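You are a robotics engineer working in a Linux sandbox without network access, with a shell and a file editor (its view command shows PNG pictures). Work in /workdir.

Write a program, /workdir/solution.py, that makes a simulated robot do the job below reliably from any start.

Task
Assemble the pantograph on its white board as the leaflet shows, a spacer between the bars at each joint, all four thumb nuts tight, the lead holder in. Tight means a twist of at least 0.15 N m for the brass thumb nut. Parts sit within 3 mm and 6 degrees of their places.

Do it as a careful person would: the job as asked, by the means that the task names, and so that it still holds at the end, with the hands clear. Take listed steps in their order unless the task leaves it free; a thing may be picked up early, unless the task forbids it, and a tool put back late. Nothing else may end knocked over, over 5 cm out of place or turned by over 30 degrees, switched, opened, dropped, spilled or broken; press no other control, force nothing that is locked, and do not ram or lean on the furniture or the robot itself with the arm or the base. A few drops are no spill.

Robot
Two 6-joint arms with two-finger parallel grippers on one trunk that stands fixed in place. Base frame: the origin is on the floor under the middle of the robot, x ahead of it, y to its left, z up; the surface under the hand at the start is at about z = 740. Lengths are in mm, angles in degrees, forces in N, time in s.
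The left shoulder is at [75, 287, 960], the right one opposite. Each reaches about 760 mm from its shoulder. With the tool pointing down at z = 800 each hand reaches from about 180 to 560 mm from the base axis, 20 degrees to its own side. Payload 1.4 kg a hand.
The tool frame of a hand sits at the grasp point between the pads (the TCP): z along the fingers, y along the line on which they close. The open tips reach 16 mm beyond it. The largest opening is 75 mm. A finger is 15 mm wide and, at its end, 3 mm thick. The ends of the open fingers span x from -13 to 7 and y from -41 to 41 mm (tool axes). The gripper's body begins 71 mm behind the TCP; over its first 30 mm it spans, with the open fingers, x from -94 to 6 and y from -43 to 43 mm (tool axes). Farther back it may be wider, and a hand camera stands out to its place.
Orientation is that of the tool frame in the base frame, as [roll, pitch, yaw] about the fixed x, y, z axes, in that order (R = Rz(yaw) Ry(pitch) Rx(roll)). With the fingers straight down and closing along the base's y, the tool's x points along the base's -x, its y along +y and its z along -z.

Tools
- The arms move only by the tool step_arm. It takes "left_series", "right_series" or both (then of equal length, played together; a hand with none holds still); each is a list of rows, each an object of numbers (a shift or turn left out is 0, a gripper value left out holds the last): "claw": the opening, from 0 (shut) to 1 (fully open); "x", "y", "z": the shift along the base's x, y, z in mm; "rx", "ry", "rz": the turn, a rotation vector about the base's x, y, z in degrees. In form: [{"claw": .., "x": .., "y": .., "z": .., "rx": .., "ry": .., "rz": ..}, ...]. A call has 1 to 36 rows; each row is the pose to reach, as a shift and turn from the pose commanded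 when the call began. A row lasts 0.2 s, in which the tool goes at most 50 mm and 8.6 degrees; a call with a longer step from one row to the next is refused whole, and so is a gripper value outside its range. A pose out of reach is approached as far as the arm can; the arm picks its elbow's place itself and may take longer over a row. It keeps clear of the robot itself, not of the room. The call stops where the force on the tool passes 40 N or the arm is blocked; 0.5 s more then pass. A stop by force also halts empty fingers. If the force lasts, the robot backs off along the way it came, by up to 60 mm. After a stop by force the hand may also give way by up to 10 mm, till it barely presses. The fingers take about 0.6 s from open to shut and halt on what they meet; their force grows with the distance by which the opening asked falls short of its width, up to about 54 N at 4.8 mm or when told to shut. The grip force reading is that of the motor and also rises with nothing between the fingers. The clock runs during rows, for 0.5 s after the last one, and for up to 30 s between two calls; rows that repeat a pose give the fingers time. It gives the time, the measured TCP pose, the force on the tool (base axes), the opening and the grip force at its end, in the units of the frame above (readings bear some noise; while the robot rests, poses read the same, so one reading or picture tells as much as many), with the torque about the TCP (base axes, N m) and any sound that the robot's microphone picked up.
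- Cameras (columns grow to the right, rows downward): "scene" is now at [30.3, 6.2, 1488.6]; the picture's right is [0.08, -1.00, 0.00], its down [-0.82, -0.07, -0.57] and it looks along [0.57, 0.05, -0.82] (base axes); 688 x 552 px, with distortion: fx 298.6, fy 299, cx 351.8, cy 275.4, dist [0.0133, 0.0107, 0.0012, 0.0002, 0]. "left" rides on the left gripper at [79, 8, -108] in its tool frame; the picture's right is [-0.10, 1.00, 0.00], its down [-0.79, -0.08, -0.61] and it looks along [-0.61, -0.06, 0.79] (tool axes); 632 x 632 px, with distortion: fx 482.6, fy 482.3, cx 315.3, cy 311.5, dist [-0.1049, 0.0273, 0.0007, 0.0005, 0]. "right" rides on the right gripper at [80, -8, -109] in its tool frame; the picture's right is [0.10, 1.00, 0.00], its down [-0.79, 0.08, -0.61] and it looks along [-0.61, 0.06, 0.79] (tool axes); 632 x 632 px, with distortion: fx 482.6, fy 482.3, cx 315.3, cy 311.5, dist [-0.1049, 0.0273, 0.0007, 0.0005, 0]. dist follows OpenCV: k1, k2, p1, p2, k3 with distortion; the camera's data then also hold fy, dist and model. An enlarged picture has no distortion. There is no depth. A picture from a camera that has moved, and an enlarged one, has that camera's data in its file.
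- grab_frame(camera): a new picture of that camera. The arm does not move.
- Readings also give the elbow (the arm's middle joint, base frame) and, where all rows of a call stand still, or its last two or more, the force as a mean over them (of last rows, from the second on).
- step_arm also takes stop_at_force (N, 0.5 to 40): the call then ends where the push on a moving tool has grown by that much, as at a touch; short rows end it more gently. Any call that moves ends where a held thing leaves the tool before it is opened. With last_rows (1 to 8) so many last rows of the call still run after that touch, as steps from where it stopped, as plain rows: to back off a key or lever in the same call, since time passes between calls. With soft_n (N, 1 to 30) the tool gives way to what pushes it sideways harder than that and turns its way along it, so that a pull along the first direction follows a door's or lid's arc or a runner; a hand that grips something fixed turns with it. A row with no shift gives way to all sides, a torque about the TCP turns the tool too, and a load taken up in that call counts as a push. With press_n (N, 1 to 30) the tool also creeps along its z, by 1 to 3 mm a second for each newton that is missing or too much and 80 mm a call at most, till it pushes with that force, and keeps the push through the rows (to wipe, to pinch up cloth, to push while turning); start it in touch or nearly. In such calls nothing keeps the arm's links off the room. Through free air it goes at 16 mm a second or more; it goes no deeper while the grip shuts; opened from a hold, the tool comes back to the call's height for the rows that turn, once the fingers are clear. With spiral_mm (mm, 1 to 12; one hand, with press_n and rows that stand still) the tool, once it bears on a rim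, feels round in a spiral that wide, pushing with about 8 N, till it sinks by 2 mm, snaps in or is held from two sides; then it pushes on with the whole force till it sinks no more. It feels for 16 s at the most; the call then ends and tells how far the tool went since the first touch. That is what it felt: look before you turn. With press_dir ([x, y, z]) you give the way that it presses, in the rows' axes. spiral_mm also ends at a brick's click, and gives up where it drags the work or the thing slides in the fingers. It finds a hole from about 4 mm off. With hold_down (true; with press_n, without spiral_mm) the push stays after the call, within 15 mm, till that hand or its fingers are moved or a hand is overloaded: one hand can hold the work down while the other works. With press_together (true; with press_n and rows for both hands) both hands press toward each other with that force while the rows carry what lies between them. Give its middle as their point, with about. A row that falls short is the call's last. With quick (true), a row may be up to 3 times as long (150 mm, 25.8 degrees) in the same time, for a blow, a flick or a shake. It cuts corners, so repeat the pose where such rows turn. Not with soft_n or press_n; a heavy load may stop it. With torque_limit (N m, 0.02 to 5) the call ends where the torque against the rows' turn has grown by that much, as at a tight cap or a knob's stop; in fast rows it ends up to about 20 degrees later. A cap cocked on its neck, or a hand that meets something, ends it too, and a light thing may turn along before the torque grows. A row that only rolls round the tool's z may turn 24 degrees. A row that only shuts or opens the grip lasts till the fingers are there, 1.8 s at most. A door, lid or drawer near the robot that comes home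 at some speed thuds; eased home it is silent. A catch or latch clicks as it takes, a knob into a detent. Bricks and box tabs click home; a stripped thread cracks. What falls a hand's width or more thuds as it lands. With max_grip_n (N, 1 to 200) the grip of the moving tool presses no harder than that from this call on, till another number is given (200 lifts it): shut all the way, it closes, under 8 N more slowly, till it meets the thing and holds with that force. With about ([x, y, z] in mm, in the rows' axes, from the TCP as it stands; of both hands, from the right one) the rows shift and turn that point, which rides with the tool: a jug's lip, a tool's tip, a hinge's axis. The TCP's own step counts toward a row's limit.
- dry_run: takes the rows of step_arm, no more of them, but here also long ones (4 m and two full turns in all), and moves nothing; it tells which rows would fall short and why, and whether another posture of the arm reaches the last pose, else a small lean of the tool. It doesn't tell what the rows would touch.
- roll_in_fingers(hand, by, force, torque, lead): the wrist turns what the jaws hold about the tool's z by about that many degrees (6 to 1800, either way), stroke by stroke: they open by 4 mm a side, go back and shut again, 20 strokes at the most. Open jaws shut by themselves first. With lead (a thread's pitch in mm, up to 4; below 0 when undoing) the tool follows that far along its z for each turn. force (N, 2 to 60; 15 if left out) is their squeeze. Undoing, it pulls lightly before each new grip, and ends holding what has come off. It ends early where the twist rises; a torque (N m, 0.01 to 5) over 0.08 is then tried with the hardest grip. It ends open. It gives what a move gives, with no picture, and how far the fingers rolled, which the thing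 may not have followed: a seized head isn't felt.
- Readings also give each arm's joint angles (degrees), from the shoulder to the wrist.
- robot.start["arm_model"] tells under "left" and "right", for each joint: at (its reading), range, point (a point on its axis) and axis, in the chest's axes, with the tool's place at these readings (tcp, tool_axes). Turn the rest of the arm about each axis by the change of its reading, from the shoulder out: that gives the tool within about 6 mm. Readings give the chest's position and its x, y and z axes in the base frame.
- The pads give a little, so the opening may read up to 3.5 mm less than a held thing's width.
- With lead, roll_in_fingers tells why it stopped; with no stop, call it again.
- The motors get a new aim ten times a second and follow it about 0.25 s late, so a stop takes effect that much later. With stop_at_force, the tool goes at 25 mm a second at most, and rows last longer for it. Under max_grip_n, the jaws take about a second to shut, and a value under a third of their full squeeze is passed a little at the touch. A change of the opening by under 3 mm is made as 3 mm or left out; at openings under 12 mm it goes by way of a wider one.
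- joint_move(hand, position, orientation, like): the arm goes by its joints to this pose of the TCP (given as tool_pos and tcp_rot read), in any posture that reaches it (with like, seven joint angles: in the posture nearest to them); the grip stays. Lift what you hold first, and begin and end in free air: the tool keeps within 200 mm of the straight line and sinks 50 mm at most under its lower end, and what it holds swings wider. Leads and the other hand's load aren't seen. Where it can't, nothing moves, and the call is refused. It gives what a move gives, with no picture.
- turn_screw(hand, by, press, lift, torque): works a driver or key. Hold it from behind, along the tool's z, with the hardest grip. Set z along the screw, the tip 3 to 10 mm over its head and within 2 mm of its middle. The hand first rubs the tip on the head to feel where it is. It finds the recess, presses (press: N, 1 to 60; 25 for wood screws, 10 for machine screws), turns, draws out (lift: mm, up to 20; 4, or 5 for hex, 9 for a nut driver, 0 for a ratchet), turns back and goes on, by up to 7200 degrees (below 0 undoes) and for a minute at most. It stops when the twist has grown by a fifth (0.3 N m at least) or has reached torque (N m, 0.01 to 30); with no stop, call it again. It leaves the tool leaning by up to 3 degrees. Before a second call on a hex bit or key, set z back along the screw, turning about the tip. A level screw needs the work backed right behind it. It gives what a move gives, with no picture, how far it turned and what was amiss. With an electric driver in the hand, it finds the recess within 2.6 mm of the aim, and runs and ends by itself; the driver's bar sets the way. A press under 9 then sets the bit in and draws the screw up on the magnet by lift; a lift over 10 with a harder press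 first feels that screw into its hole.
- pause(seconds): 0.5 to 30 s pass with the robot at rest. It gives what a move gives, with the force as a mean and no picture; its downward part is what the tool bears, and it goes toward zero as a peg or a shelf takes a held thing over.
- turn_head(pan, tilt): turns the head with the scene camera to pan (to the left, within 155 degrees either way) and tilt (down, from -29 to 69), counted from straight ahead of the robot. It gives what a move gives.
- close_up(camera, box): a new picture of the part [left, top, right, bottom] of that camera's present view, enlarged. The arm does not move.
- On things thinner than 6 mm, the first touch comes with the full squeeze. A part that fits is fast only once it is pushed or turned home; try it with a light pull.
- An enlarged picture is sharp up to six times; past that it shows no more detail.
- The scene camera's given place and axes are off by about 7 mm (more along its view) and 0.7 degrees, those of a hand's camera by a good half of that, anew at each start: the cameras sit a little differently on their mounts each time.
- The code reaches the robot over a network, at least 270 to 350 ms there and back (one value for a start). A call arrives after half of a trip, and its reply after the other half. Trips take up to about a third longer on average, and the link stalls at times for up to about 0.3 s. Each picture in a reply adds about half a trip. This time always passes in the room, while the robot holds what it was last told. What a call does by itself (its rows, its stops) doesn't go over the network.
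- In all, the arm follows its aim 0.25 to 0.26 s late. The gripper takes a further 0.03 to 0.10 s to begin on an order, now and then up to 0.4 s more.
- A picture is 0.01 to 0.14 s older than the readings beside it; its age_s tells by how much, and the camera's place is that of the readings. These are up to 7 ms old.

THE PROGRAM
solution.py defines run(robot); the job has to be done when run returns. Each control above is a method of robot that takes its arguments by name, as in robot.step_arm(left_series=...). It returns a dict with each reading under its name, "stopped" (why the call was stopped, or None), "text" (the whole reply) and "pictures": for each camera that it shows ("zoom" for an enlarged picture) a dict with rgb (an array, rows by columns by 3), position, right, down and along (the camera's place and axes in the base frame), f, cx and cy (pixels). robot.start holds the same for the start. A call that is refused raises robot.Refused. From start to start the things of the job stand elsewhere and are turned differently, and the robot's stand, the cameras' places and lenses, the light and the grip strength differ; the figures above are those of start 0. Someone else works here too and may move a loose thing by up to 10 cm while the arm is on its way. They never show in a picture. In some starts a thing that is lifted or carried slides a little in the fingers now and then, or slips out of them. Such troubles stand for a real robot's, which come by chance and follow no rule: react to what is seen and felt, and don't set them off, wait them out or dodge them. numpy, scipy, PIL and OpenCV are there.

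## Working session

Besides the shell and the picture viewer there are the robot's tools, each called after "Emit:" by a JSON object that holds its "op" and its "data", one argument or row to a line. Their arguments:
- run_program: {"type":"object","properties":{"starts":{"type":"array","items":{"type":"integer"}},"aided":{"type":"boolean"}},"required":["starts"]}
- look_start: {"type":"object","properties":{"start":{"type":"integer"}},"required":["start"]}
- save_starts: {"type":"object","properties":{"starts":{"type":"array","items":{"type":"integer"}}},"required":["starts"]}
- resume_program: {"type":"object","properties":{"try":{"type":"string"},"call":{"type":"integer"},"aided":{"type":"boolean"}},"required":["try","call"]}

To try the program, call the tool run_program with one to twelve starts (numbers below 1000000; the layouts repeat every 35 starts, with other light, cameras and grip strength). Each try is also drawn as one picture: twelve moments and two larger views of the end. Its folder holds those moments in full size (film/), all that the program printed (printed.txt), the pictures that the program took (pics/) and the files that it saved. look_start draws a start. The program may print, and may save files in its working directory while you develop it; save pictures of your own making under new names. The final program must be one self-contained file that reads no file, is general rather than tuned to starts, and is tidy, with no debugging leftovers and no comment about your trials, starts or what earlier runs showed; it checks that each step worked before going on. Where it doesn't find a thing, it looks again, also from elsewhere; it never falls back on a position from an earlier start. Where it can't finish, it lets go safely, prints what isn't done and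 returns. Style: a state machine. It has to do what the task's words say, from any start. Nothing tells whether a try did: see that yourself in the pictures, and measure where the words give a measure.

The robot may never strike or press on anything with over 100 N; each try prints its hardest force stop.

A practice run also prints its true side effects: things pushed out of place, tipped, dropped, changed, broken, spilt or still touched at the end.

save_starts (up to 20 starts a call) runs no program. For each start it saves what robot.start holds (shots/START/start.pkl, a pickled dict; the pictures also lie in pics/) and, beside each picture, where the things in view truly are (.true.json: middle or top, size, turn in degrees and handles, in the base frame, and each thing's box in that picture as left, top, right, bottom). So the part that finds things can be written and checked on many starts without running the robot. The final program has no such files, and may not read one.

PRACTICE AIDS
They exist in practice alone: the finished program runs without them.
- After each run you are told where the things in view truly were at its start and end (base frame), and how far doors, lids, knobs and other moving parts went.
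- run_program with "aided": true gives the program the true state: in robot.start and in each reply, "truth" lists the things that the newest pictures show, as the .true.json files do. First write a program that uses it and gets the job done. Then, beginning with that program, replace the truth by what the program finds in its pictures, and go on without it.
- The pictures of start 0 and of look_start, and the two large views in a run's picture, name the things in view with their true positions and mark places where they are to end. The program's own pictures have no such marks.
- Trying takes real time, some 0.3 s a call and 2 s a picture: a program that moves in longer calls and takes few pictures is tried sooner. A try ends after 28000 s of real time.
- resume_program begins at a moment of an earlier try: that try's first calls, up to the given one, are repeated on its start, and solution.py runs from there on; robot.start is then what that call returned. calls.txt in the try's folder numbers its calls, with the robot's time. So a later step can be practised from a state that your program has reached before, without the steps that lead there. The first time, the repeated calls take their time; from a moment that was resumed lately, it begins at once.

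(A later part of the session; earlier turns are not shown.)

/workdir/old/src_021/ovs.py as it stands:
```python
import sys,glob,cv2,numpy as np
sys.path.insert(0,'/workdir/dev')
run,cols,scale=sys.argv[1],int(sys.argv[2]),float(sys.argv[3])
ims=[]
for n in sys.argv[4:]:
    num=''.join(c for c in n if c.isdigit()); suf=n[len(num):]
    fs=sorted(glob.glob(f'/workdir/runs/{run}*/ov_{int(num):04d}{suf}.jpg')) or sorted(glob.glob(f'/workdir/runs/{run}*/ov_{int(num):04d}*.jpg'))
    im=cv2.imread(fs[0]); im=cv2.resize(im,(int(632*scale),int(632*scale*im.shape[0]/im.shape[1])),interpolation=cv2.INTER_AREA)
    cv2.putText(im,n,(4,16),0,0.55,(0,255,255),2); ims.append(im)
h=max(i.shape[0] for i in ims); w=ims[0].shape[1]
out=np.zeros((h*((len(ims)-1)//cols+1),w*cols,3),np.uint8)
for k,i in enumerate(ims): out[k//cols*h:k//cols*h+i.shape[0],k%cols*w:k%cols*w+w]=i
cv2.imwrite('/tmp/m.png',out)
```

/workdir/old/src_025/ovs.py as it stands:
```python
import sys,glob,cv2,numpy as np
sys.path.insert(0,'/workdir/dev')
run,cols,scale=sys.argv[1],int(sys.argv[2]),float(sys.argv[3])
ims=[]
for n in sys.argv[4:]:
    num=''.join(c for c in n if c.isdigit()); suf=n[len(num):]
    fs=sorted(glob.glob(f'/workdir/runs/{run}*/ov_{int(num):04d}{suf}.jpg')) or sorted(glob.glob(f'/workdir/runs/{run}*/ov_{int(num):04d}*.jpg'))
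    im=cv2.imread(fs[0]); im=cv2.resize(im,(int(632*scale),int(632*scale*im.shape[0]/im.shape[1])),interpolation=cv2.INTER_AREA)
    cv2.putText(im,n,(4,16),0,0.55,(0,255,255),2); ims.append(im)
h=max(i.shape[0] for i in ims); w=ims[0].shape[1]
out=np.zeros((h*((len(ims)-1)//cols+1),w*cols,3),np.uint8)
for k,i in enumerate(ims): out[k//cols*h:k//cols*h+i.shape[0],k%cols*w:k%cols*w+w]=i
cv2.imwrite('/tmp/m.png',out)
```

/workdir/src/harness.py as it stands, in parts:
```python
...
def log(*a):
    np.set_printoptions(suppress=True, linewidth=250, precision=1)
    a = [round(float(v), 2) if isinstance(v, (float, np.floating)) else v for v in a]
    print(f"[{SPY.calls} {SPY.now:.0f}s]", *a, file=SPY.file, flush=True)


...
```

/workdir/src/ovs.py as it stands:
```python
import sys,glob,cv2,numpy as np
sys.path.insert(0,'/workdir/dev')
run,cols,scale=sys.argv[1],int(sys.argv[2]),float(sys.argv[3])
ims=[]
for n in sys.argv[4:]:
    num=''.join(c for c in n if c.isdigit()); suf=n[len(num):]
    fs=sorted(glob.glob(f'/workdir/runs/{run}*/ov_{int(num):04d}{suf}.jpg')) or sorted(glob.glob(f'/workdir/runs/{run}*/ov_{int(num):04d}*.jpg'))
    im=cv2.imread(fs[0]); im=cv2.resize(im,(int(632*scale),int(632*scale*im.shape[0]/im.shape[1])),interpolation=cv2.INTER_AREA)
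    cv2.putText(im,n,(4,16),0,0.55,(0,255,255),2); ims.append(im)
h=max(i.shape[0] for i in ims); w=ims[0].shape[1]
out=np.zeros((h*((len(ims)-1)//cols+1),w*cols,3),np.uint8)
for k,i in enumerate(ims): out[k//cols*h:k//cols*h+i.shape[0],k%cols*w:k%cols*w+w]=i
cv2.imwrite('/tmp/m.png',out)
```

```bash
cd /workdir; python3 src/ovs.py 025_start86 2 0.9 202 204 273 275
```

```text
(no output)
```

View /tmp/m.png

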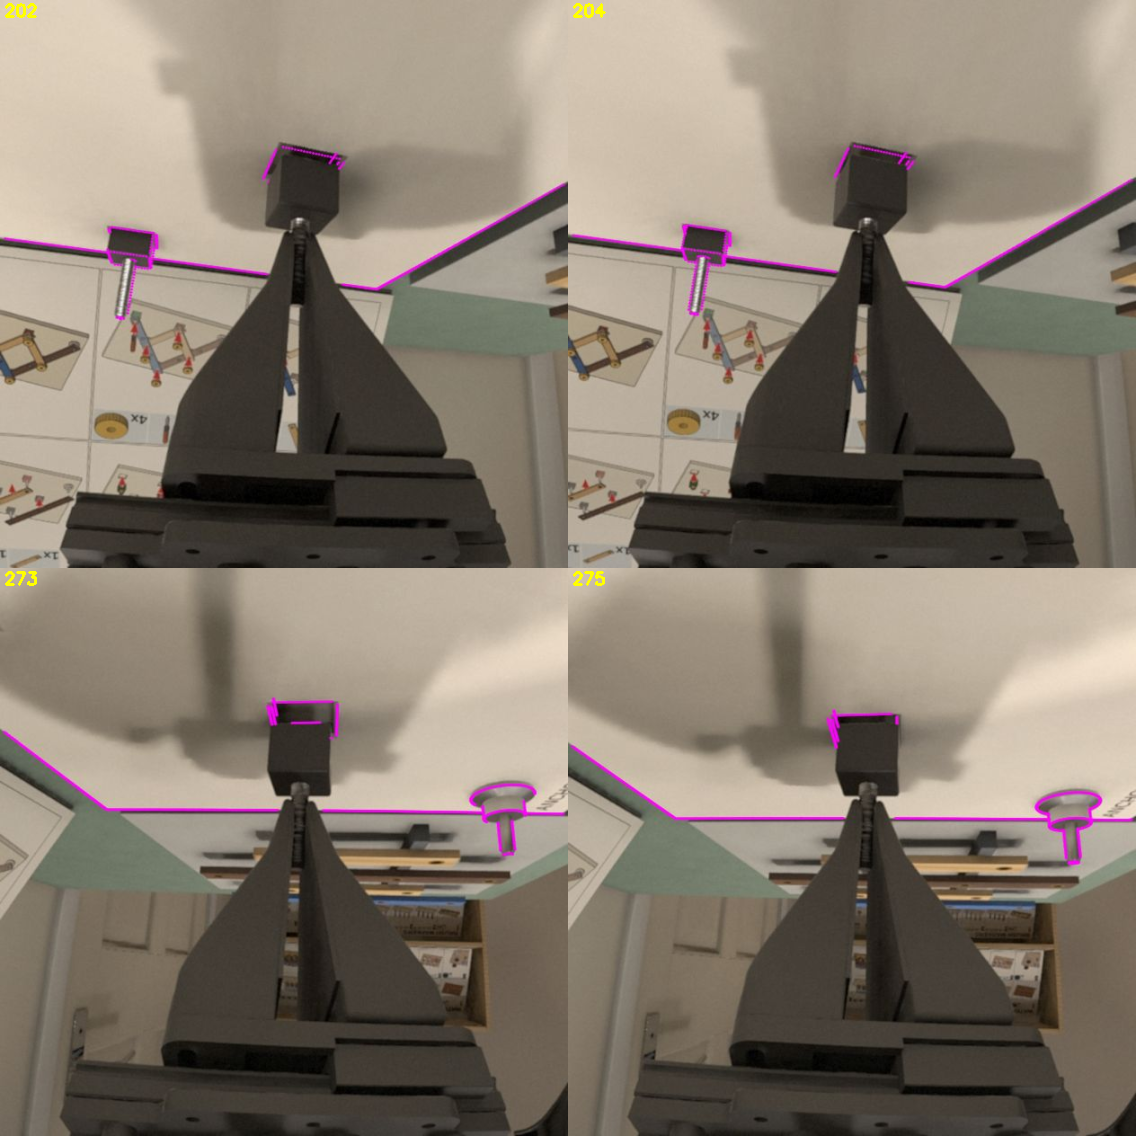

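```bash
cd /workdir; cat > src/st_insert.py <<'E'
import sys,glob,re,collections
import numpy as np
rows=[]
for d in sorted(glob.glob(f'/workdir/runs/{sys.argv[1]}_start*')):
    cur=None
    for l in open(d+'/log.txt'):
        m=re.match(r'\[(\d+) (\d+)s\] (.*)',l)
        if not m: continue
        c,t,r=int(m[1]),int(m[2]),m[3]
        if r.startswith('FETCH'): goal=r[6:r.index(' cost')]; w=re.search(r'width (\S+)',r)[1]
        if r.startswith('CARRY'): lean=float(r.split()[-1])
        if r.startswith('== INSERT'): cur=dict(run=d.split('start')[1],call=c,goal=goal,w=w,lean=lean,t=t,lines=0,steps=[],nud=[],pressed='')
        elif cur and r.startswith('=='):
            cur['dt']=t-cur['t']; rows.append(cur); cur=None
        elif cur:
            if ' line ' in r:
                cur['lines']+=1
                n=re.search(r'line (\(.*?\)) (\S+)',r).groups()
                if not cur['nud'] or cur['nud'][-1]!=n or cur.get('st'): cur['nud'].append(n)
                cur['st']=0
            if ' step ' in r: cur['steps'].append(float(re.search(r'over (\S+)',r)[1])); cur['st']=1
            if 'pressed' in r: cur['pressed']=re.search(r'pressed (\[.*?\])',r)[1]
by=collections.defaultdict(list)
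for r in rows:
    k=r['goal'].split(' in ')[0].split(' on ')[0].split(' from ')[0]
    by[k].append(r)
for k,v in by.items():
    print(k,len(v),'tries',np.bincount([len(r['nud']) for r in v]).tolist(),'mean dt %.0f lines %.1f'%(np.mean([r['dt'] for r in v]),np.mean([r['lines'] for r in v])))
for r in rows:
    if len(r['nud'])>=int(sys.argv[2]): print(r['run'],r['call'],r['goal'],'w',r['w'],'lean',round(r['lean']),'tries',len(r['nud']),'dt',r['dt'],r['steps'],r['pressed'])
E
python3 src/st_insert.py 025 3
```

```text
green pencil socket 13 tries [0, 12, 1] mean dt 21 lines 3.7
red tracer pivot 12 tries [0, 10, 1, 1] mean dt 24 lines 4.9
black pivot 34 tries [0, 29, 2, 1, 1, 0, 0, 0, 0, 0, 0, 0, 1] mean dt 26 lines 5.9
long brown bar 9 tries [0, 9] mean dt 30 lines 4.7
short pale bar 17 tries [0, 17] mean dt 27 lines 4.1
spacer 35 tries [0, 33, 2] mean dt 22 lines 4.4
long blue bar 8 tries [0, 8] mean dt 25 lines 4.0
thumb nut 30 tries [0, 25, 4, 1] mean dt 20 lines 4.3
lead holder 7 tries [0, 7] mean dt 26 lines 3.7
86 132 black pivot in the left pocket right w 6 lean 35 tries 12 dt 161 [5.31, 5.21, 5.39, 3.98, 5.02, 5.12, 5.42, 4.25, 4.6, 4.44, 5.57, 3.63] 
87 99 red tracer pivot in the tracer pocket right w 6 lean 28 tries 3 dt 42 [3.79, 3.26, 3.2] [-0.7  1.1 -0.3 -0.5  0.2  0. ]
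96 144 black pivot in the right pocket right w 6 lean 20 tries 3 dt 42 [3.58, 3.7, 3.14] [1.1 1.5 1.9 0.2 0.  0.1]
96 583 thumb nut on the right joint right w 25.0 lean 10 tries 3 dt 44 [6.91, 7.14, 1.31] [-0.2  0.6  6.7 -0.1  0.3 -0.1]
97 139 black pivot in the left pocket left w 6 lean 42 tries 4 dt 54 [5.01, 4.46, 6.18, 1.42] [-0.9  1.7  0.9 -0.3  0.1  0. ]
```

```bash
cd /workdir; grep -vE "seen|sight|settle|board|== |line" runs/025_start86/log.txt | awk -F'[][ ]' '$2>=470' | grep -v "stroke.*False" | cut -c1-200
```

```text
[481 949s]   step 15.0 over -0.23 off [-0.2  0.1 14.8  0.1 -0.   0.1] F[-1.9, -1.3, 0.5] T[-0.01, -0.01, 0.0] gap 18.4
[482 951s]   step 7.0 over 1.04 off [ 0.3  0.8  8.   0.2 -0.2  0.2] F[-0.2, -0.7, -0.3] T[-0.02, 0.0, 0.04] gap 18.4
[483 952s]   pressed [-0.8  0.1  4.7  0.1 -0.1  0.2] F[0.6, 0.4, 0.7] T[-0.01, 0.03, -0.01] gap 18.4
[487 956s] mounted spacer [-0.2  1.2  0.6 -0.1 -0.2  0. ] 0.91 203 truth [526.0, -60.0, 776.0] tilt 0 yaw -104.0 d [-0.2  2.   0.6] mytilt 0.2
[487 956s] FETCH spacer on the tracer joint right cost 0.61 at [ 485.8 -341.2  760. ] lean 10.04 width 20 skew 0 slack 0.0 roll -0.0
[489 961s] loose spacer [-2.6 -0.3  0.1  0.   0.   0. ] 0.99 235 truth [478.0, -335.0, 759.0] tilt 0 yaw -90.0 d [-3.6  2.   0.2] mytilt 0.0
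[493 968s] gripped 0.0 [ 0.4 -1.5  2.8 -0.1 -0.3  0.1]
[494 970s] TROUBLE FETCH the fingers missed the spacer
[500 974s] FETCH spacer on the tracer joint right cost 0.9 at [ 482.3 -322.7  752. ] lean 10.05 width 20 skew 0 slack 0.0 roll 0.0
[502 985s] loose spacer [-1.9  1.6 -0.6  0.  -0.  -0. ] 0.91 234 truth [475.0, -316.0, 751.0] tilt 0 yaw -89.0 d [-3.   1.9 -0.6] mytilt 0.0
[508 995s] gripped 0.0 [ 1.7  0.6  4.4  0.  -0.3 -0.1]
[509 996s] TROUBLE FETCH the fingers missed the spacer
[515 1001s] FETCH spacer on the tracer joint right cost 0.81 at [ 482.3 -322.7  752. ] lean 0.05 width 20 skew 0 slack 0.0 roll 0.0
[517 1012s] loose spacer [-2.7  2.  -0.5  0.  -0.  -0. ] 0.88 233 truth [474.0, -317.0, 751.0] tilt 0 yaw -91.0 d [-2.7  3.3 -0.4] mytilt 0.0
[524 1023s] gripped 18.4 [-0.   0.5  3.  -0.   0.1 -0. ]
[526 1024s] load spacer [-1.   0.  -0.  -0.   0.1  0. ] 0.71 150 truth [475.0, -317.0, 810.0] tilt 0 yaw -91.0 d [-2.3  2.2 -0.5] mytilt 0.2
[526 1024s] CARRY True [442.   -3.9 784. ] lean 0.11
[528 1033s] load spacer [-0.1 -0.   0.2 -0.   0.1  0. ] 0.65 150 truth [442.0, 0.0, 817.0] tilt 1 yaw 108.0 d [-0.9  2.2 -0.2] mytilt 0.7
[538 1049s]   step 15.0 over -0.09 off [-0.8  1.  14.9  0.   0.   0.1] F[1.0, 0.2, -0.1] T[0.0, 0.02, -0.02] gap 18.4
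[539 1052s]   step 7.0 over 0.41 off [-1.   1.   7.4  0.   0.   0.1] F[-2.4, -1.7, 0.2] T[0.0, -0.04, 0.0] gap 18.4
[540 1053s]   pressed [-1.3  0.8  4.8 -0.   0.   0.1] F[-3.9, -3.8, 0.2] T[0.02, -0.01, 0.0] gap 18.4
[544 1057s] mounted spacer [ 0.3  0.5  0.7 -0.1  0.1  0. ] 0.8 209 truth [437.0, 2.0, 776.0] tilt 0 yaw 109.0 d [0.3 1.9 0.7] mytilt 0.1
[544 1057s] FETCH short pale bar from left to tracer left cost 0.18 at [507.2 211.1 766. ] lean 9.96 width 22 skew 0 slack 0.0 roll 0.0
[547 1070s] loose short pale bar [-1.6  0.6 -0.   0.  -0.  -0. ] 1.0 451 truth [503.0, 217.0, 764.0] tilt 0 yaw 0.0 d [-1.9  3.6 -0. ] mytilt 0.1
[551 1077s] gripped 20.9 [-1.5  0.6 -1.   0.2  0.1  0. ]
[553 1079s] load short pale bar [ 0.8  0.  -0.4  0.  -0.2  0.1] 1.0 314 truth [503.0, 217.0, 811.0] tilt 0 yaw 0.0 d [-1.5  4.1 -0.2] mytilt 0.3
[553 1079s] CARRY True [488.2  24.2 783. ] lean 9.76
[555 1083s] load short pale bar [-0.1 -0.   0.2 -0.  -0.1 -0. ] 0.99 314 truth [484.0, 28.0, 813.0] tilt 1 yaw 33.0 d [-1.1  3.3 -1.2] mytilt 0.4
[564 1097s] load short pale bar [-0.  -0.   0.1  0.  -0.   0. ] 1.0 317 truth [482.0, 31.0, 796.0] tilt 0 yaw 33.0 d [ 0.5  1.9 -1.2] mytilt 0.2
[564 1097s]   step 12.67 over 1.55 off [ 0.  -0.3 14.1 -0.1 -0.2  0. ] F[-2.6, 1.2, 0.3] T[0.01, 0.01, 0.01] gap 20.9
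[566 1100s] load short pale bar [-0. -0.  0.  0. -0.  0.] 0.95 318 truth [482.0, 31.0, 789.0] tilt 0 yaw 33.0 d [ 0.4  2.1 -0.6] mytilt 0.2
[566 1100s]   step 6.33 over 1.42 off [-0.2 -0.1  7.6  0.  -0.2  0. ] F[0.2, -0.2, 0.3] T[0.02, 0.05, 0.0] gap 20.9
[568 1103s] load short pale bar [ 0. -0.  0.  0. -0.  0.] 0.95 319 truth [481.0, 32.0, 783.0] tilt 0 yaw 33.0 d [ 1.1  1.  -1. ] mytilt 0.2
[568 1103s]   step 0.0 over 1.41 off [-0.4 -0.2  1.3  0.  -0.2 -0. ] F[-1.3, 2.3, 0.9] T[0.0, 0.02, 0.0] gap 20.9
[569 1105s]   pressed [-0.5  0.6 -1.  -0.  -0.2  0. ] F[-2.5, 1.0, 1.2] T[0.02, -0.02, 0.01] gap 20.9
[573 1109s] mounted short pale bar [-0.2 -0.1 -0.1 -0.   0.2 -0. ] 0.97 421 truth [482.0, 32.0, 781.0] tilt 0 yaw 33.0 d [ 0.7  1.4 -0.1] mytilt 0.2
[573 1109s] FETCH long blue bar from top to pencil left cost 6.13 at [506.1 386.9 766. ] lean 0.07 width 22 skew 0 slack 0.0 roll 0.0
[575 1116s] loose long blue bar [-2.8  0.8  0.4 -0.  -0.  -0.1] 1.0 408 truth [503.0, 393.0, 764.0] tilt 0 yaw 0.0 d [0.3 3.1 0.4] mytilt 0.1
[579 1123s] gripped 21.2 [-0.3 -0.5 -1.2  0.  -0.1 -0.2]
[581 1124s] load long blue bar [ 0.6 -0.  -0.   0.   0.1  0.1] 0.99 330 truth [503.0, 392.0, 806.0] tilt 0 yaw 0.0 d [-0.1  4.1  0.4] mytilt 0.1
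[581 1124s] CARRY False [389.8 249.6 754. ] lean 0.1
[583 1130s] load long blue bar [ 0.  -0.  -0.   0.   0.1  0. ] 1.0 330 truth [388.0, 256.0, 806.0] tilt 0 yaw -112.0 d [1.7 2.6 1. ] mytilt 0.2
[589 1140s] FETCH long blue bar from top to pencil right cost 1.44 at [389.8 249.6 754. ] lean 28.0 width 22 skew 0 slack 0.0 roll 0.0
[593 1156s] loose long blue bar [ 1.7 -0.4 -0.3 -0.1  0.   0. ] 0.92 514 truth [389.0, 255.0, 752.0] tilt 0 yaw -112.0 d [ 1.2  3.6 -0.3] mytilt 0.1
[600 1168s] gripped 20.7 [ 0.6  1.2  4.3 -0.1  0.2  0.2]
[602 1170s] load long blue bar [-1.6 -0.2 -0.1  0.  -0.1 -0.1] 0.87 447 truth [388.0, 253.0, 813.0] tilt 0 yaw -112.0 d [ 3.2  3.7 -0.3] mytilt 0.2
[602 1170s] CARRY True [530.1 -67.2 783. ] lean 27.89
[604 1174s] load long blue bar [ 0.  -0.1 -0.   0.   0.1  0. ] 0.89 445 truth [525.0, -61.0, 815.0] tilt 0 yaw -147.0 d [1.4 1.5 0.8] mytilt 0.5
[613 1187s] load long blue bar [ 0.  -0.  -0.1  0.   0.1 -0. ] 0.88 445 truth [525.0, -60.0, 793.0] tilt 1 yaw -147.0 d [ 0.4 -0.1  0.1] mytilt 0.3
[613 1187s]   step 12.67 over 0.07 off [-0.5 -1.1 12.5 -0.3 -0.  -0.2] F[-1.1, -0.5, -0.5] T[0.0, -0.01, -0.05] gap 20.7
[615 1190s] load long blue bar [-0.  0.  0.  0.  0. -0.] 0.87 445 truth [525.0, -60.0, 787.0] tilt 1 yaw -147.0 d [0.2 0.2 0.1] mytilt 0.4
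[615 1190s]   step 6.33 over 0.23 off [-0.7 -0.7  6.5 -0.3 -0.1 -0.1] F[0.0, 0.1, 0.8] T[-0.02, 0.01, -0.02] gap 20.7
[617 1193s] load long blue bar [-0. -0. -0.  0. -0. -0.] 0.83 445 truth [525.0, -60.0, 781.0] tilt 1 yaw -147.0 d [ 0.5  0.2 -0.2] mytilt 0.4
[617 1193s]   step 0.0 over 0.29 off [-0.4 -0.7  0.2 -0.2 -0.2 -0.1] F[0.7, 1.1, 1.2] T[-0.03, 0.02, -0.04] gap 20.7
[618 1195s]   pressed [-0.5 -0.5 -0.4 -0.3 -0.2 -0.2] F[0.5, 0.3, 3.1] T[-0.02, 0.11, 0.01] gap 20.7
[622 1199s] mounted long blue bar [ 0.2  0.3  0.  -0.   0.1 -0. ] 0.94 499 truth [525.0, -60.0, 781.0] tilt 0 yaw -147.0 d [0.9 0.6 0. ] mytilt 0.1
[622 1199s] FETCH thumb nut on the top joint right cost 1.45 at [ 405.6 -341.6  757.5] lean 39.98 width 25.0 skew 0 slack 0.0 roll -0.0
[624 1204s] loose thumb nut [-1.8 -1.5  0.7  0.1 -0.  -0. ] 0.87 299 truth [399.0, -225.0, 755.0] tilt 0 yaw -90.0 d [  -2.7 -110.     1.2] mytilt 0.1
[629 1213s] gripped 23.5 [-0.2 -0.   0.2 -0.   0.1  0.1]
[631 1214s] load thumb nut [-0.6 -0.1  0.9  0.1 -0.1 -0.1] 0.92 210 truth [399.0, -225.0, 755.0] tilt 0 yaw -90.0 d [  -2.  -110.1   59.2] mytilt 0.2
[631 1214s] CARRY True [621.5  -5.9 798.5] lean 39.88
[633 1220s] load thumb nut [-0.1 -0.   0.2  0.1 -0.1 -0. ] 0.87 210 truth [399.0, -225.0, 755.0] tilt 0 yaw -90.0 d [219.8 225.   65.2] mytilt 0.7
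[639 1230s]   step 6.0 over 1.09 off [ 0.2  0.7  7.1  0.3  0.3 -0. ] F[1.0, 1.1, -0.3] T[-0.04, 0.03, 0.02] gap 23.5
[640 1231s]   pressed [-0.   1.   6.4  0.2  0.3  0. ] F[0.6, 0.6, 3.5] T[-0.05, 0.1, 0.0] gap 23.5
[644 1235s] mounted thumb nut [ 0.1  0.3  1.2 -0.1 -0.2 -0. ] 0.9 298 truth [399.0, -225.0, 755.0] tilt 0 yaw -90.0 d [218.1 225.7  42.7] mytilt 0.2
[644 1235s] TIGHTEN thumb nut on the top joint right 20 44.0
[697 1454s]   stroke 1818.01 True F[-4.5, -1.7, 0.3] T[0.0, -0.05, -0.04] gap 23.5 [0. 0. 0. 0. 0. 0.]
[706 1492s] TIGHTEN thumb nut on the top joint right 20 44.0
[717 1532s]   stroke 2180.61 True F[-4.5, -2.0, 0.2] T[0.01, -0.06, -0.06] gap 23.5 [0. 0. 0. 0. 0. 0.]
[721 1547s]   stroke 2211.94 True F[0.1, -0.7, 2.9] T[-0.04, 0.01, 0.0] gap 23.7 [0. 0. 0. 0. 0. 0.]
[723 1552s]   stroke 2212.16 True F[-4.9, -2.8, 0.1] T[-0.03, -0.07, 0.04] gap 23.7 [0. 0. 0. 0. 0. 0.]
[726 1555s] mounted thumb nut [-1.6  0.8  0.8 -0.3  0.   0. ] 0.93 298 truth [399.0, -225.0, 755.0] tilt 0 yaw -90.0 d [216.4 226.2  36.3] mytilt 0.3
[726 1555s] FETCH thumb nut on the left joint right cost 0.87 at [ 404.9 -231.5  757.5] lean 27.94 width 25.0 skew 0 slack 0.0 roll -0.0
[728 1561s] loose thumb nut [-0.4 -1.9  1.6  0.  -0.  -0. ] 0.91 298 truth [399.0, -225.0, 755.0] tilt 0 yaw -90.0 d [-3.5  0.3  2.2] mytilt 0.1
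[731 1566s] gripped 23.5 [-0.4 -0.4 -1.7 -0.2 -0.2 -0.1]
[733 1568s] load thumb nut [-1.3 -0.3  1.1 -0.2 -0.   0.1] 0.88 203 truth [402.0, -225.0, 806.0] tilt 0 yaw -90.0 d [-4.1  0.8  1.5] mytilt 0.3
[733 1568s] CARRY True [534.1  55.4 798.5] lean 27.98
[735 1573s] load thumb nut [-0.5  0.1  0.7 -0.1 -0.2  0. ] 0.9 202 truth [529.0, 62.0, 815.0] tilt 1 yaw -130.0 d [-2.4  1.2  0.8] mytilt 0.2
[743 1586s]   step 6.0 over 6.62 off [ 2.7  2.1 12.6  0.4 -0.4 -0.2] F[-3.4, -3.4, 5.5] T[-0.08, 0.03, -0.03] gap 23.5
[745 1588s] load thumb nut [-0.1  0.   0.2 -0.  -0.   0. ] 0.92 202 truth [532.0, 65.0, 809.0] tilt 1 yaw -130.0 d [-1.9 -0.3  0.2] mytilt 0.5
[751 1598s]   step 6.0 over 0.39 off [-0.9 -0.   6.4 -0.1  0.3 -0.2] F[-1.9, 0.0, 2.1] T[-0.07, 0.03, 0.01] gap 23.5
[752 1600s]   pressed [-0.8  0.   5.9 -0.2  0.3 -0.2] F[-4.6, -2.9, 4.1] T[-0.03, 0.01, -0.06] gap 23.5
[756 1604s] mounted thumb nut [-1.  -0.1  1.2  0.  -0.3  0. ] 0.9 298 truth [528.0, 63.0, 796.0] tilt 0 yaw -130.0 d [-0.9 -0.2  1.7] mytilt 0.3
[756 1604s] TIGHTEN thumb nut on the left joint left 57 10.0
[760 1622s] TEXT step_arm ['stopped in row 4 (left hand): the force on the tool passed its limit at 41 N (the readings are from after the stop); the commanded pose is now the measured one']
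[760 1622s] TROUBLE RUN_DOWN the left arm was stopped: stopped in row 4 (left hand): the force on the tool passed its limit at 41 N (the readings are from after the stop); the commanded pose is now th
[766 1629s] TIGHTEN thumb nut on the left joint left 57 10.0
[777 1686s]   stroke 684.26 True F[-2.2, 1.9, 0.7] T[0.04, -0.01, 0.0] gap 22.5 [0. 0. 0. 0. 0. 0.]
[786 1721s] TIGHTEN thumb nut on the left joint left 42 20.0
[788 1723s] STOPPED
[788 1723s] END ['thumb nut on the left joint', 'thumb nut on the right joint', 'thumb nut on the tracer joint', 'lead holder in the socket']
```

```bash
cd /workdir; awk '$1>=755' runs/025_start86/raw.txt | cut -c1-220; grep -vE "seen" runs/025_start86/log.txt | awk -F'[][ ]' '$2>=756' | cut -c1-200; ls runs/025_start86/ov_07[5-8]* runs/025_start86/film
```

```text
755 1603.6 step_arm {'right_series': 2} [521.8, 71.8, 838.7] [-178.5, 30.9, -141.7] [-1.6, -1.8, -1.1] [0.03, -0.04, 0.01] 37.5 0.1
756 1603.6 close_up {'camera': 'right', 'box': [239, 146, 419, 326]}
757 1612.2 step_arm {'right_series': 32} [167.3, -528.7, 977.6] [-176.6, 13.5, 117.3] [0.5, -1.2, 1.2] [0.01, 0.03, 0.0] 37.5 0.0
758 1618.7 step_arm {'left_series': 28} [529.4, 57.0, 828.6] [-178.4, 11.6, 152.8] [-1.2, 1.1, 1.1] [-0.04, -0.03, -0.02] 37.0 0.0
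759 1618.7 grab_frame {'camera': 'left'}
760 1621.7 step_arm {'left_series': 4} [524.5, 57.8, 801.6] [-176.7, 9.1, 153.3] [1.5, -0.2, 8.2] [-0.16, 0.19, 0.03] 37.0 0.1
761 1628.8 step_arm {'left_series': 31} [173.8, 544.9, 970.6] [-179.6, 12.2, -121.4] [-0.3, -0.6, -0.2] [-0.01, -0.01, -0.06] 37.0 0.0
762 1628.8 grab_frame {'camera': 'scene'}
763 1628.8 close_up {'camera': 'scene', 'box': [279, 214, 428, 334]}
764 1628.8 close_up {'camera': 'scene', 'box': [135, 198, 344, 365]}
765 1628.8 close_up {'camera': 'scene', 'box': [367, 195, 577, 363]}
766 1628.8 close_up {'camera': 'scene', 'box': [249, 197, 458, 365]}
767 1640.2 step_arm {'left_series': 28} [526.8, 58.8, 828.8] [-178.7, 11.7, 153.4] [5.0, -2.3, -1.0] [0.01, 0.02, -0.02] 37.0 0.0
768 1640.2 grab_frame {'camera': 'left'}
769 1642.8 step_arm {'left_series': 3} [531.2, 59.1, 806.1] [-178.7, 11.9, 153.6] [-5.2, 1.5, 0.1] [0.0, 0.01, 0.01] 37.0 0.0
770 1647.0 step_arm {'left_series': 16, 'quick': True} [527.1, 57.5, 806.1] [-179.3, 6.6, -94.3] [2.6, -1.6, 2.2] [0.03, -0.01, -0.01] 23.5 60.4
771 1652.3 step_arm {'left_series': 20, 'torque_limit': 0.1, 'quick': True} [530.5, 55.5, 803.4] [176.1, 10.6, 41.6] [3.7, -2.2, 6.4] [0.07, 0.14, 0.09] 23.5 60.3
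772 1658.4 step_arm {'left_series': 24, 'quick': True} [526.2, 57.7, 805.0] [-179.2, 6.6, -94.2] [-2.3, 1.2, -0.6] [-0.03, -0.03, -0.03] 23.5 59.7
773 1664.2 step_arm {'left_series': 20, 'torque_limit': 0.1, 'quick': True} [529.8, 55.3, 802.7] [176.2, 10.7, 41.5] [-4.3, 2.3, 3.2] [0.06, 0.04, 0.04] 23.5 59.8
774 1670.1 step_arm {'left_series': 23, 'quick': True} [527.8, 57.4, 805.3] [-179.0, 6.7, -94.2] [-3.1, 2.3, 0.1] [-0.02, -0.03, 0.0] 23.7 59.7
775 1677.8 step_arm {'left_series': 20, 'torque_limit': 0.1, 'quick': True} [528.8, 55.3, 802.9] [176.4, 10.6, 41.6] [3.4, -2.1, 6.3] [0.09, 0.16, 0.03] 23.5 59.7
776 1683.8 step_arm {'left_series': 23, 'quick': True} [525.9, 63.1, 803.0] [-179.5, 7.7, -94.0] [-2.5, 2.9, -0.4] [0.04, 0.01, 0.01] 22.5 60.0
777 1685.7 step_arm {'left_series': 20, 'torque_limit': 0.1, 'quick': True} [529.1, 64.7, 802.0] [-178.8, 8.9, -108.0] [-2.2, 1.9, 0.7] [0.04, -0.01, 0.0] 22.5 60.1
778 1689.6 step_arm {'left_series': 13, 'quick': True} [532.7, 57.8, 807.9] [-177.9, 11.5, 170.1] [-3.9, 2.5, 0.9] [0.0, -0.02, -0.01] 23.5 60.2
779 1694.6 step_arm {'left_series': 20, 'torque_limit': 0.2, 'quick': False} [533.5, 56.5, 806.1] [-179.3, 12.8, 138.1] [3.8, -2.8, 4.4] [0.06, 0.07, 0.08] 23.5 60.6
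780 1697.7 step_arm {'left_series': 9, 'quick': True} [531.7, 57.6, 809.0] [-178.1, 11.7, 169.7] [-4.3, 2.2, 1.0] [-0.03, -0.01, -0.03] 23.2 60.3
781 1702.5 step_arm {'left_series': 20, 'torque_limit': 0.2, 'quick': False} [533.0, 56.3, 806.7] [-178.9, 12.6, 138.3] [-5.4, 1.8, 4.4] [0.01, 0.01, 0.05] 23.2 60.0
782 1705.6 step_arm {'left_series': 9, 'quick': True} [532.8, 57.3, 809.6] [-178.1, 11.8, 169.9] [-3.7, 1.9, 1.3] [0.0, 0.03, 0.01] 23.7 60.1
783 1710.6 step_arm {'left_series': 20, 'torque_limit': 0.2, 'quick': False} [532.4, 55.2, 808.2] [-179.1, 12.8, 138.3] [-3.9, 1.8, 5.1] [-0.01, 0.04, 0.04] 23.7 60.3
784 1713.8 step_arm {'left_series': 9, 'quick': True} [532.6, 57.2, 809.0] [-178.3, 11.6, 169.8] [-4.4, 1.8, 1.1] [-0.04, -0.01, 0.04] 23.2 60.4
785 1718.6 step_arm {'left_series': 20, 'torque_limit': 0.2, 'quick': False} [531.0, 56.4, 806.2] [-179.0, 12.7, 138.2] [3.8, -1.3, 6.2] [0.0, 0.06, 0.06] 23.2 60.4
786 1720.9 step_arm {'left_series': 6, 'quick': True} [533.0, 56.0, 807.9] [-178.2, 12.2, 153.6] [4.8, -2.4, -0.7] [0.07, -0.02, -0.02] 35.2 0.0
787 1723.3 step_arm {'left_series': 6} [529.7, 57.9, 831.7] [-179.1, 21.7, 149.8] [5.8, -2.9, -0.4] [0.01, 0.07, -0.01] 35.2 0.1
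788 1723.3 grab_frame {'camera': 'left'}
[756 1604s] mounted thumb nut [-1.  -0.1  1.2  0.  -0.3  0. ] 0.9 298 truth [528.0, 63.0, 796.0] tilt 0 yaw -130.0 d [-0.9 -0.2  1.7] mytilt 0.3
[756 1604s] == CHOOSE real 4208 cpu 249
[756 1604s] == RUN_DOWN real 4208 cpu 249
[756 1604s] TIGHTEN thumb nut on the left joint left 57 10.0
[759 1619s] board [ 7.4 -3.2  1.5 -0.  -0.   0.1] 0.67 1175
[760 1622s] TEXT step_arm ['stopped in row 4 (left hand): the force on the tool passed its limit at 41 N (the readings are from after the stop); the commanded pose is now the measured one']
[760 1622s] TROUBLE RUN_DOWN the left arm was stopped: stopped in row 4 (left hand): the force on the tool passed its limit at 41 N (the readings are from after the stop); the commanded pose is now th
[760 1622s] == RECOVER real 4235 cpu 250
[760 1622s] == SURVEY real 4235 cpu 250
[763 1629s] board 0.72 2241 [-0.6 -0.8 -0.  -0.   0.  -0. ]
[766 1629s] == CHOOSE real 4264 cpu 251
[766 1629s] == RUN_DOWN real 4264 cpu 251
[766 1629s] TIGHTEN thumb nut on the left joint left 57 10.0
[768 1640s] board [ 3.3 -0.5  0.7 -0.   0.   0.2] 0.69 1259
[771 1652s]   stroke 223.29 False F[3.7, -2.2, 6.4] T[0.07, 0.14, 0.09] gap 23.5 [-3.7  2.3 -2.2  0.2 -0.8  0.5]
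[773 1664s]   stroke 446.79 False F[-4.3, 2.3, 3.2] T[0.06, 0.04, 0.04] gap 23.5 [-4.3  2.1 -2.2  0.2 -0.7  0.4]
[775 1678s]   stroke 670.2 False F[3.4, -2.1, 6.3] T[0.09, 0.16, 0.03] gap 23.5 [-5.3  2.1 -1.3  0.5 -0.6  0.5]
[777 1686s]   stroke 684.26 True F[-2.2, 1.9, 0.7] T[0.04, -0.01, 0.0] gap 22.5 [0. 0. 0. 0. 0. 0.]
[777 1686s] == TIGHTEN real 4433 cpu 252
[779 1695s]   stroke 716.0 False F[3.8, -2.8, 4.4] T[0.06, 0.07, 0.08] gap 23.5 [-0.9 -1.1  2.1  0.3  0.1  0.6]
[781 1702s]   stroke 747.24 False F[-5.4, 1.8, 4.4] T[0.01, 0.01, 0.05] gap 23.2 [-1.3 -1.3  2.9  0.2  0.6  0.8]
[783 1711s]   stroke 778.65 False F[-3.9, 1.8, 5.1] T[-0.01, 0.04, 0.04] gap 23.7 [-1.9 -2.4  4.4  0.2  0.3  0.8]
[785 1719s]   stroke 810.1 False F[3.8, -1.3, 6.2] T[0.0, 0.06, 0.06] gap 23.2 [-3.3 -1.2  2.5  0.2  0.4  0.7]
[786 1721s] == RUN_DOWN real 4558 cpu 252
[786 1721s] TIGHTEN thumb nut on the left joint left 42 20.0
[788 1723s] board [-4.8  6.5 -0.5  0.   0.   0.5] 0.27 1202
[788 1723s] TROUBLE RUN_DOWN the board is not where it was
[788 1723s] == RECOVER real 4563 cpu 253
[788 1723s] STOPPED
[788 1723s] END ['thumb nut on the left joint', 'thumb nut on the right joint', 'thumb nut on the tracer joint', 'lead holder in the socket']
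runs/025_start86/ov_0750.jpg
runs/025_start86/ov_0756.jpg
runs/025_start86/ov_0759.jpg
runs/025_start86/ov_0766s17.jpg
runs/025_start86/ov_0766s20.jpg
runs/025_start86/ov_0766s67.jpg
runs/025_start86/ov_0766s73.jpg
runs/025_start86/ov_0768.jpg
runs/025_start86/ov_0788.jpg

runs/025_start86/film:
00_0s.png
01_78s.png
02_127s.png
03_213s.png
04_334s.png
05_504s.png
06_667s.png
07_922s.png
08_1056s.png
09_1305s.png
10_1525s.png
11_1724s.png
```

```bash
cd /workdir; python3 src/ovs.py 025_start86 2 0.9 759 768 788 756
```

```text
(no output)
```

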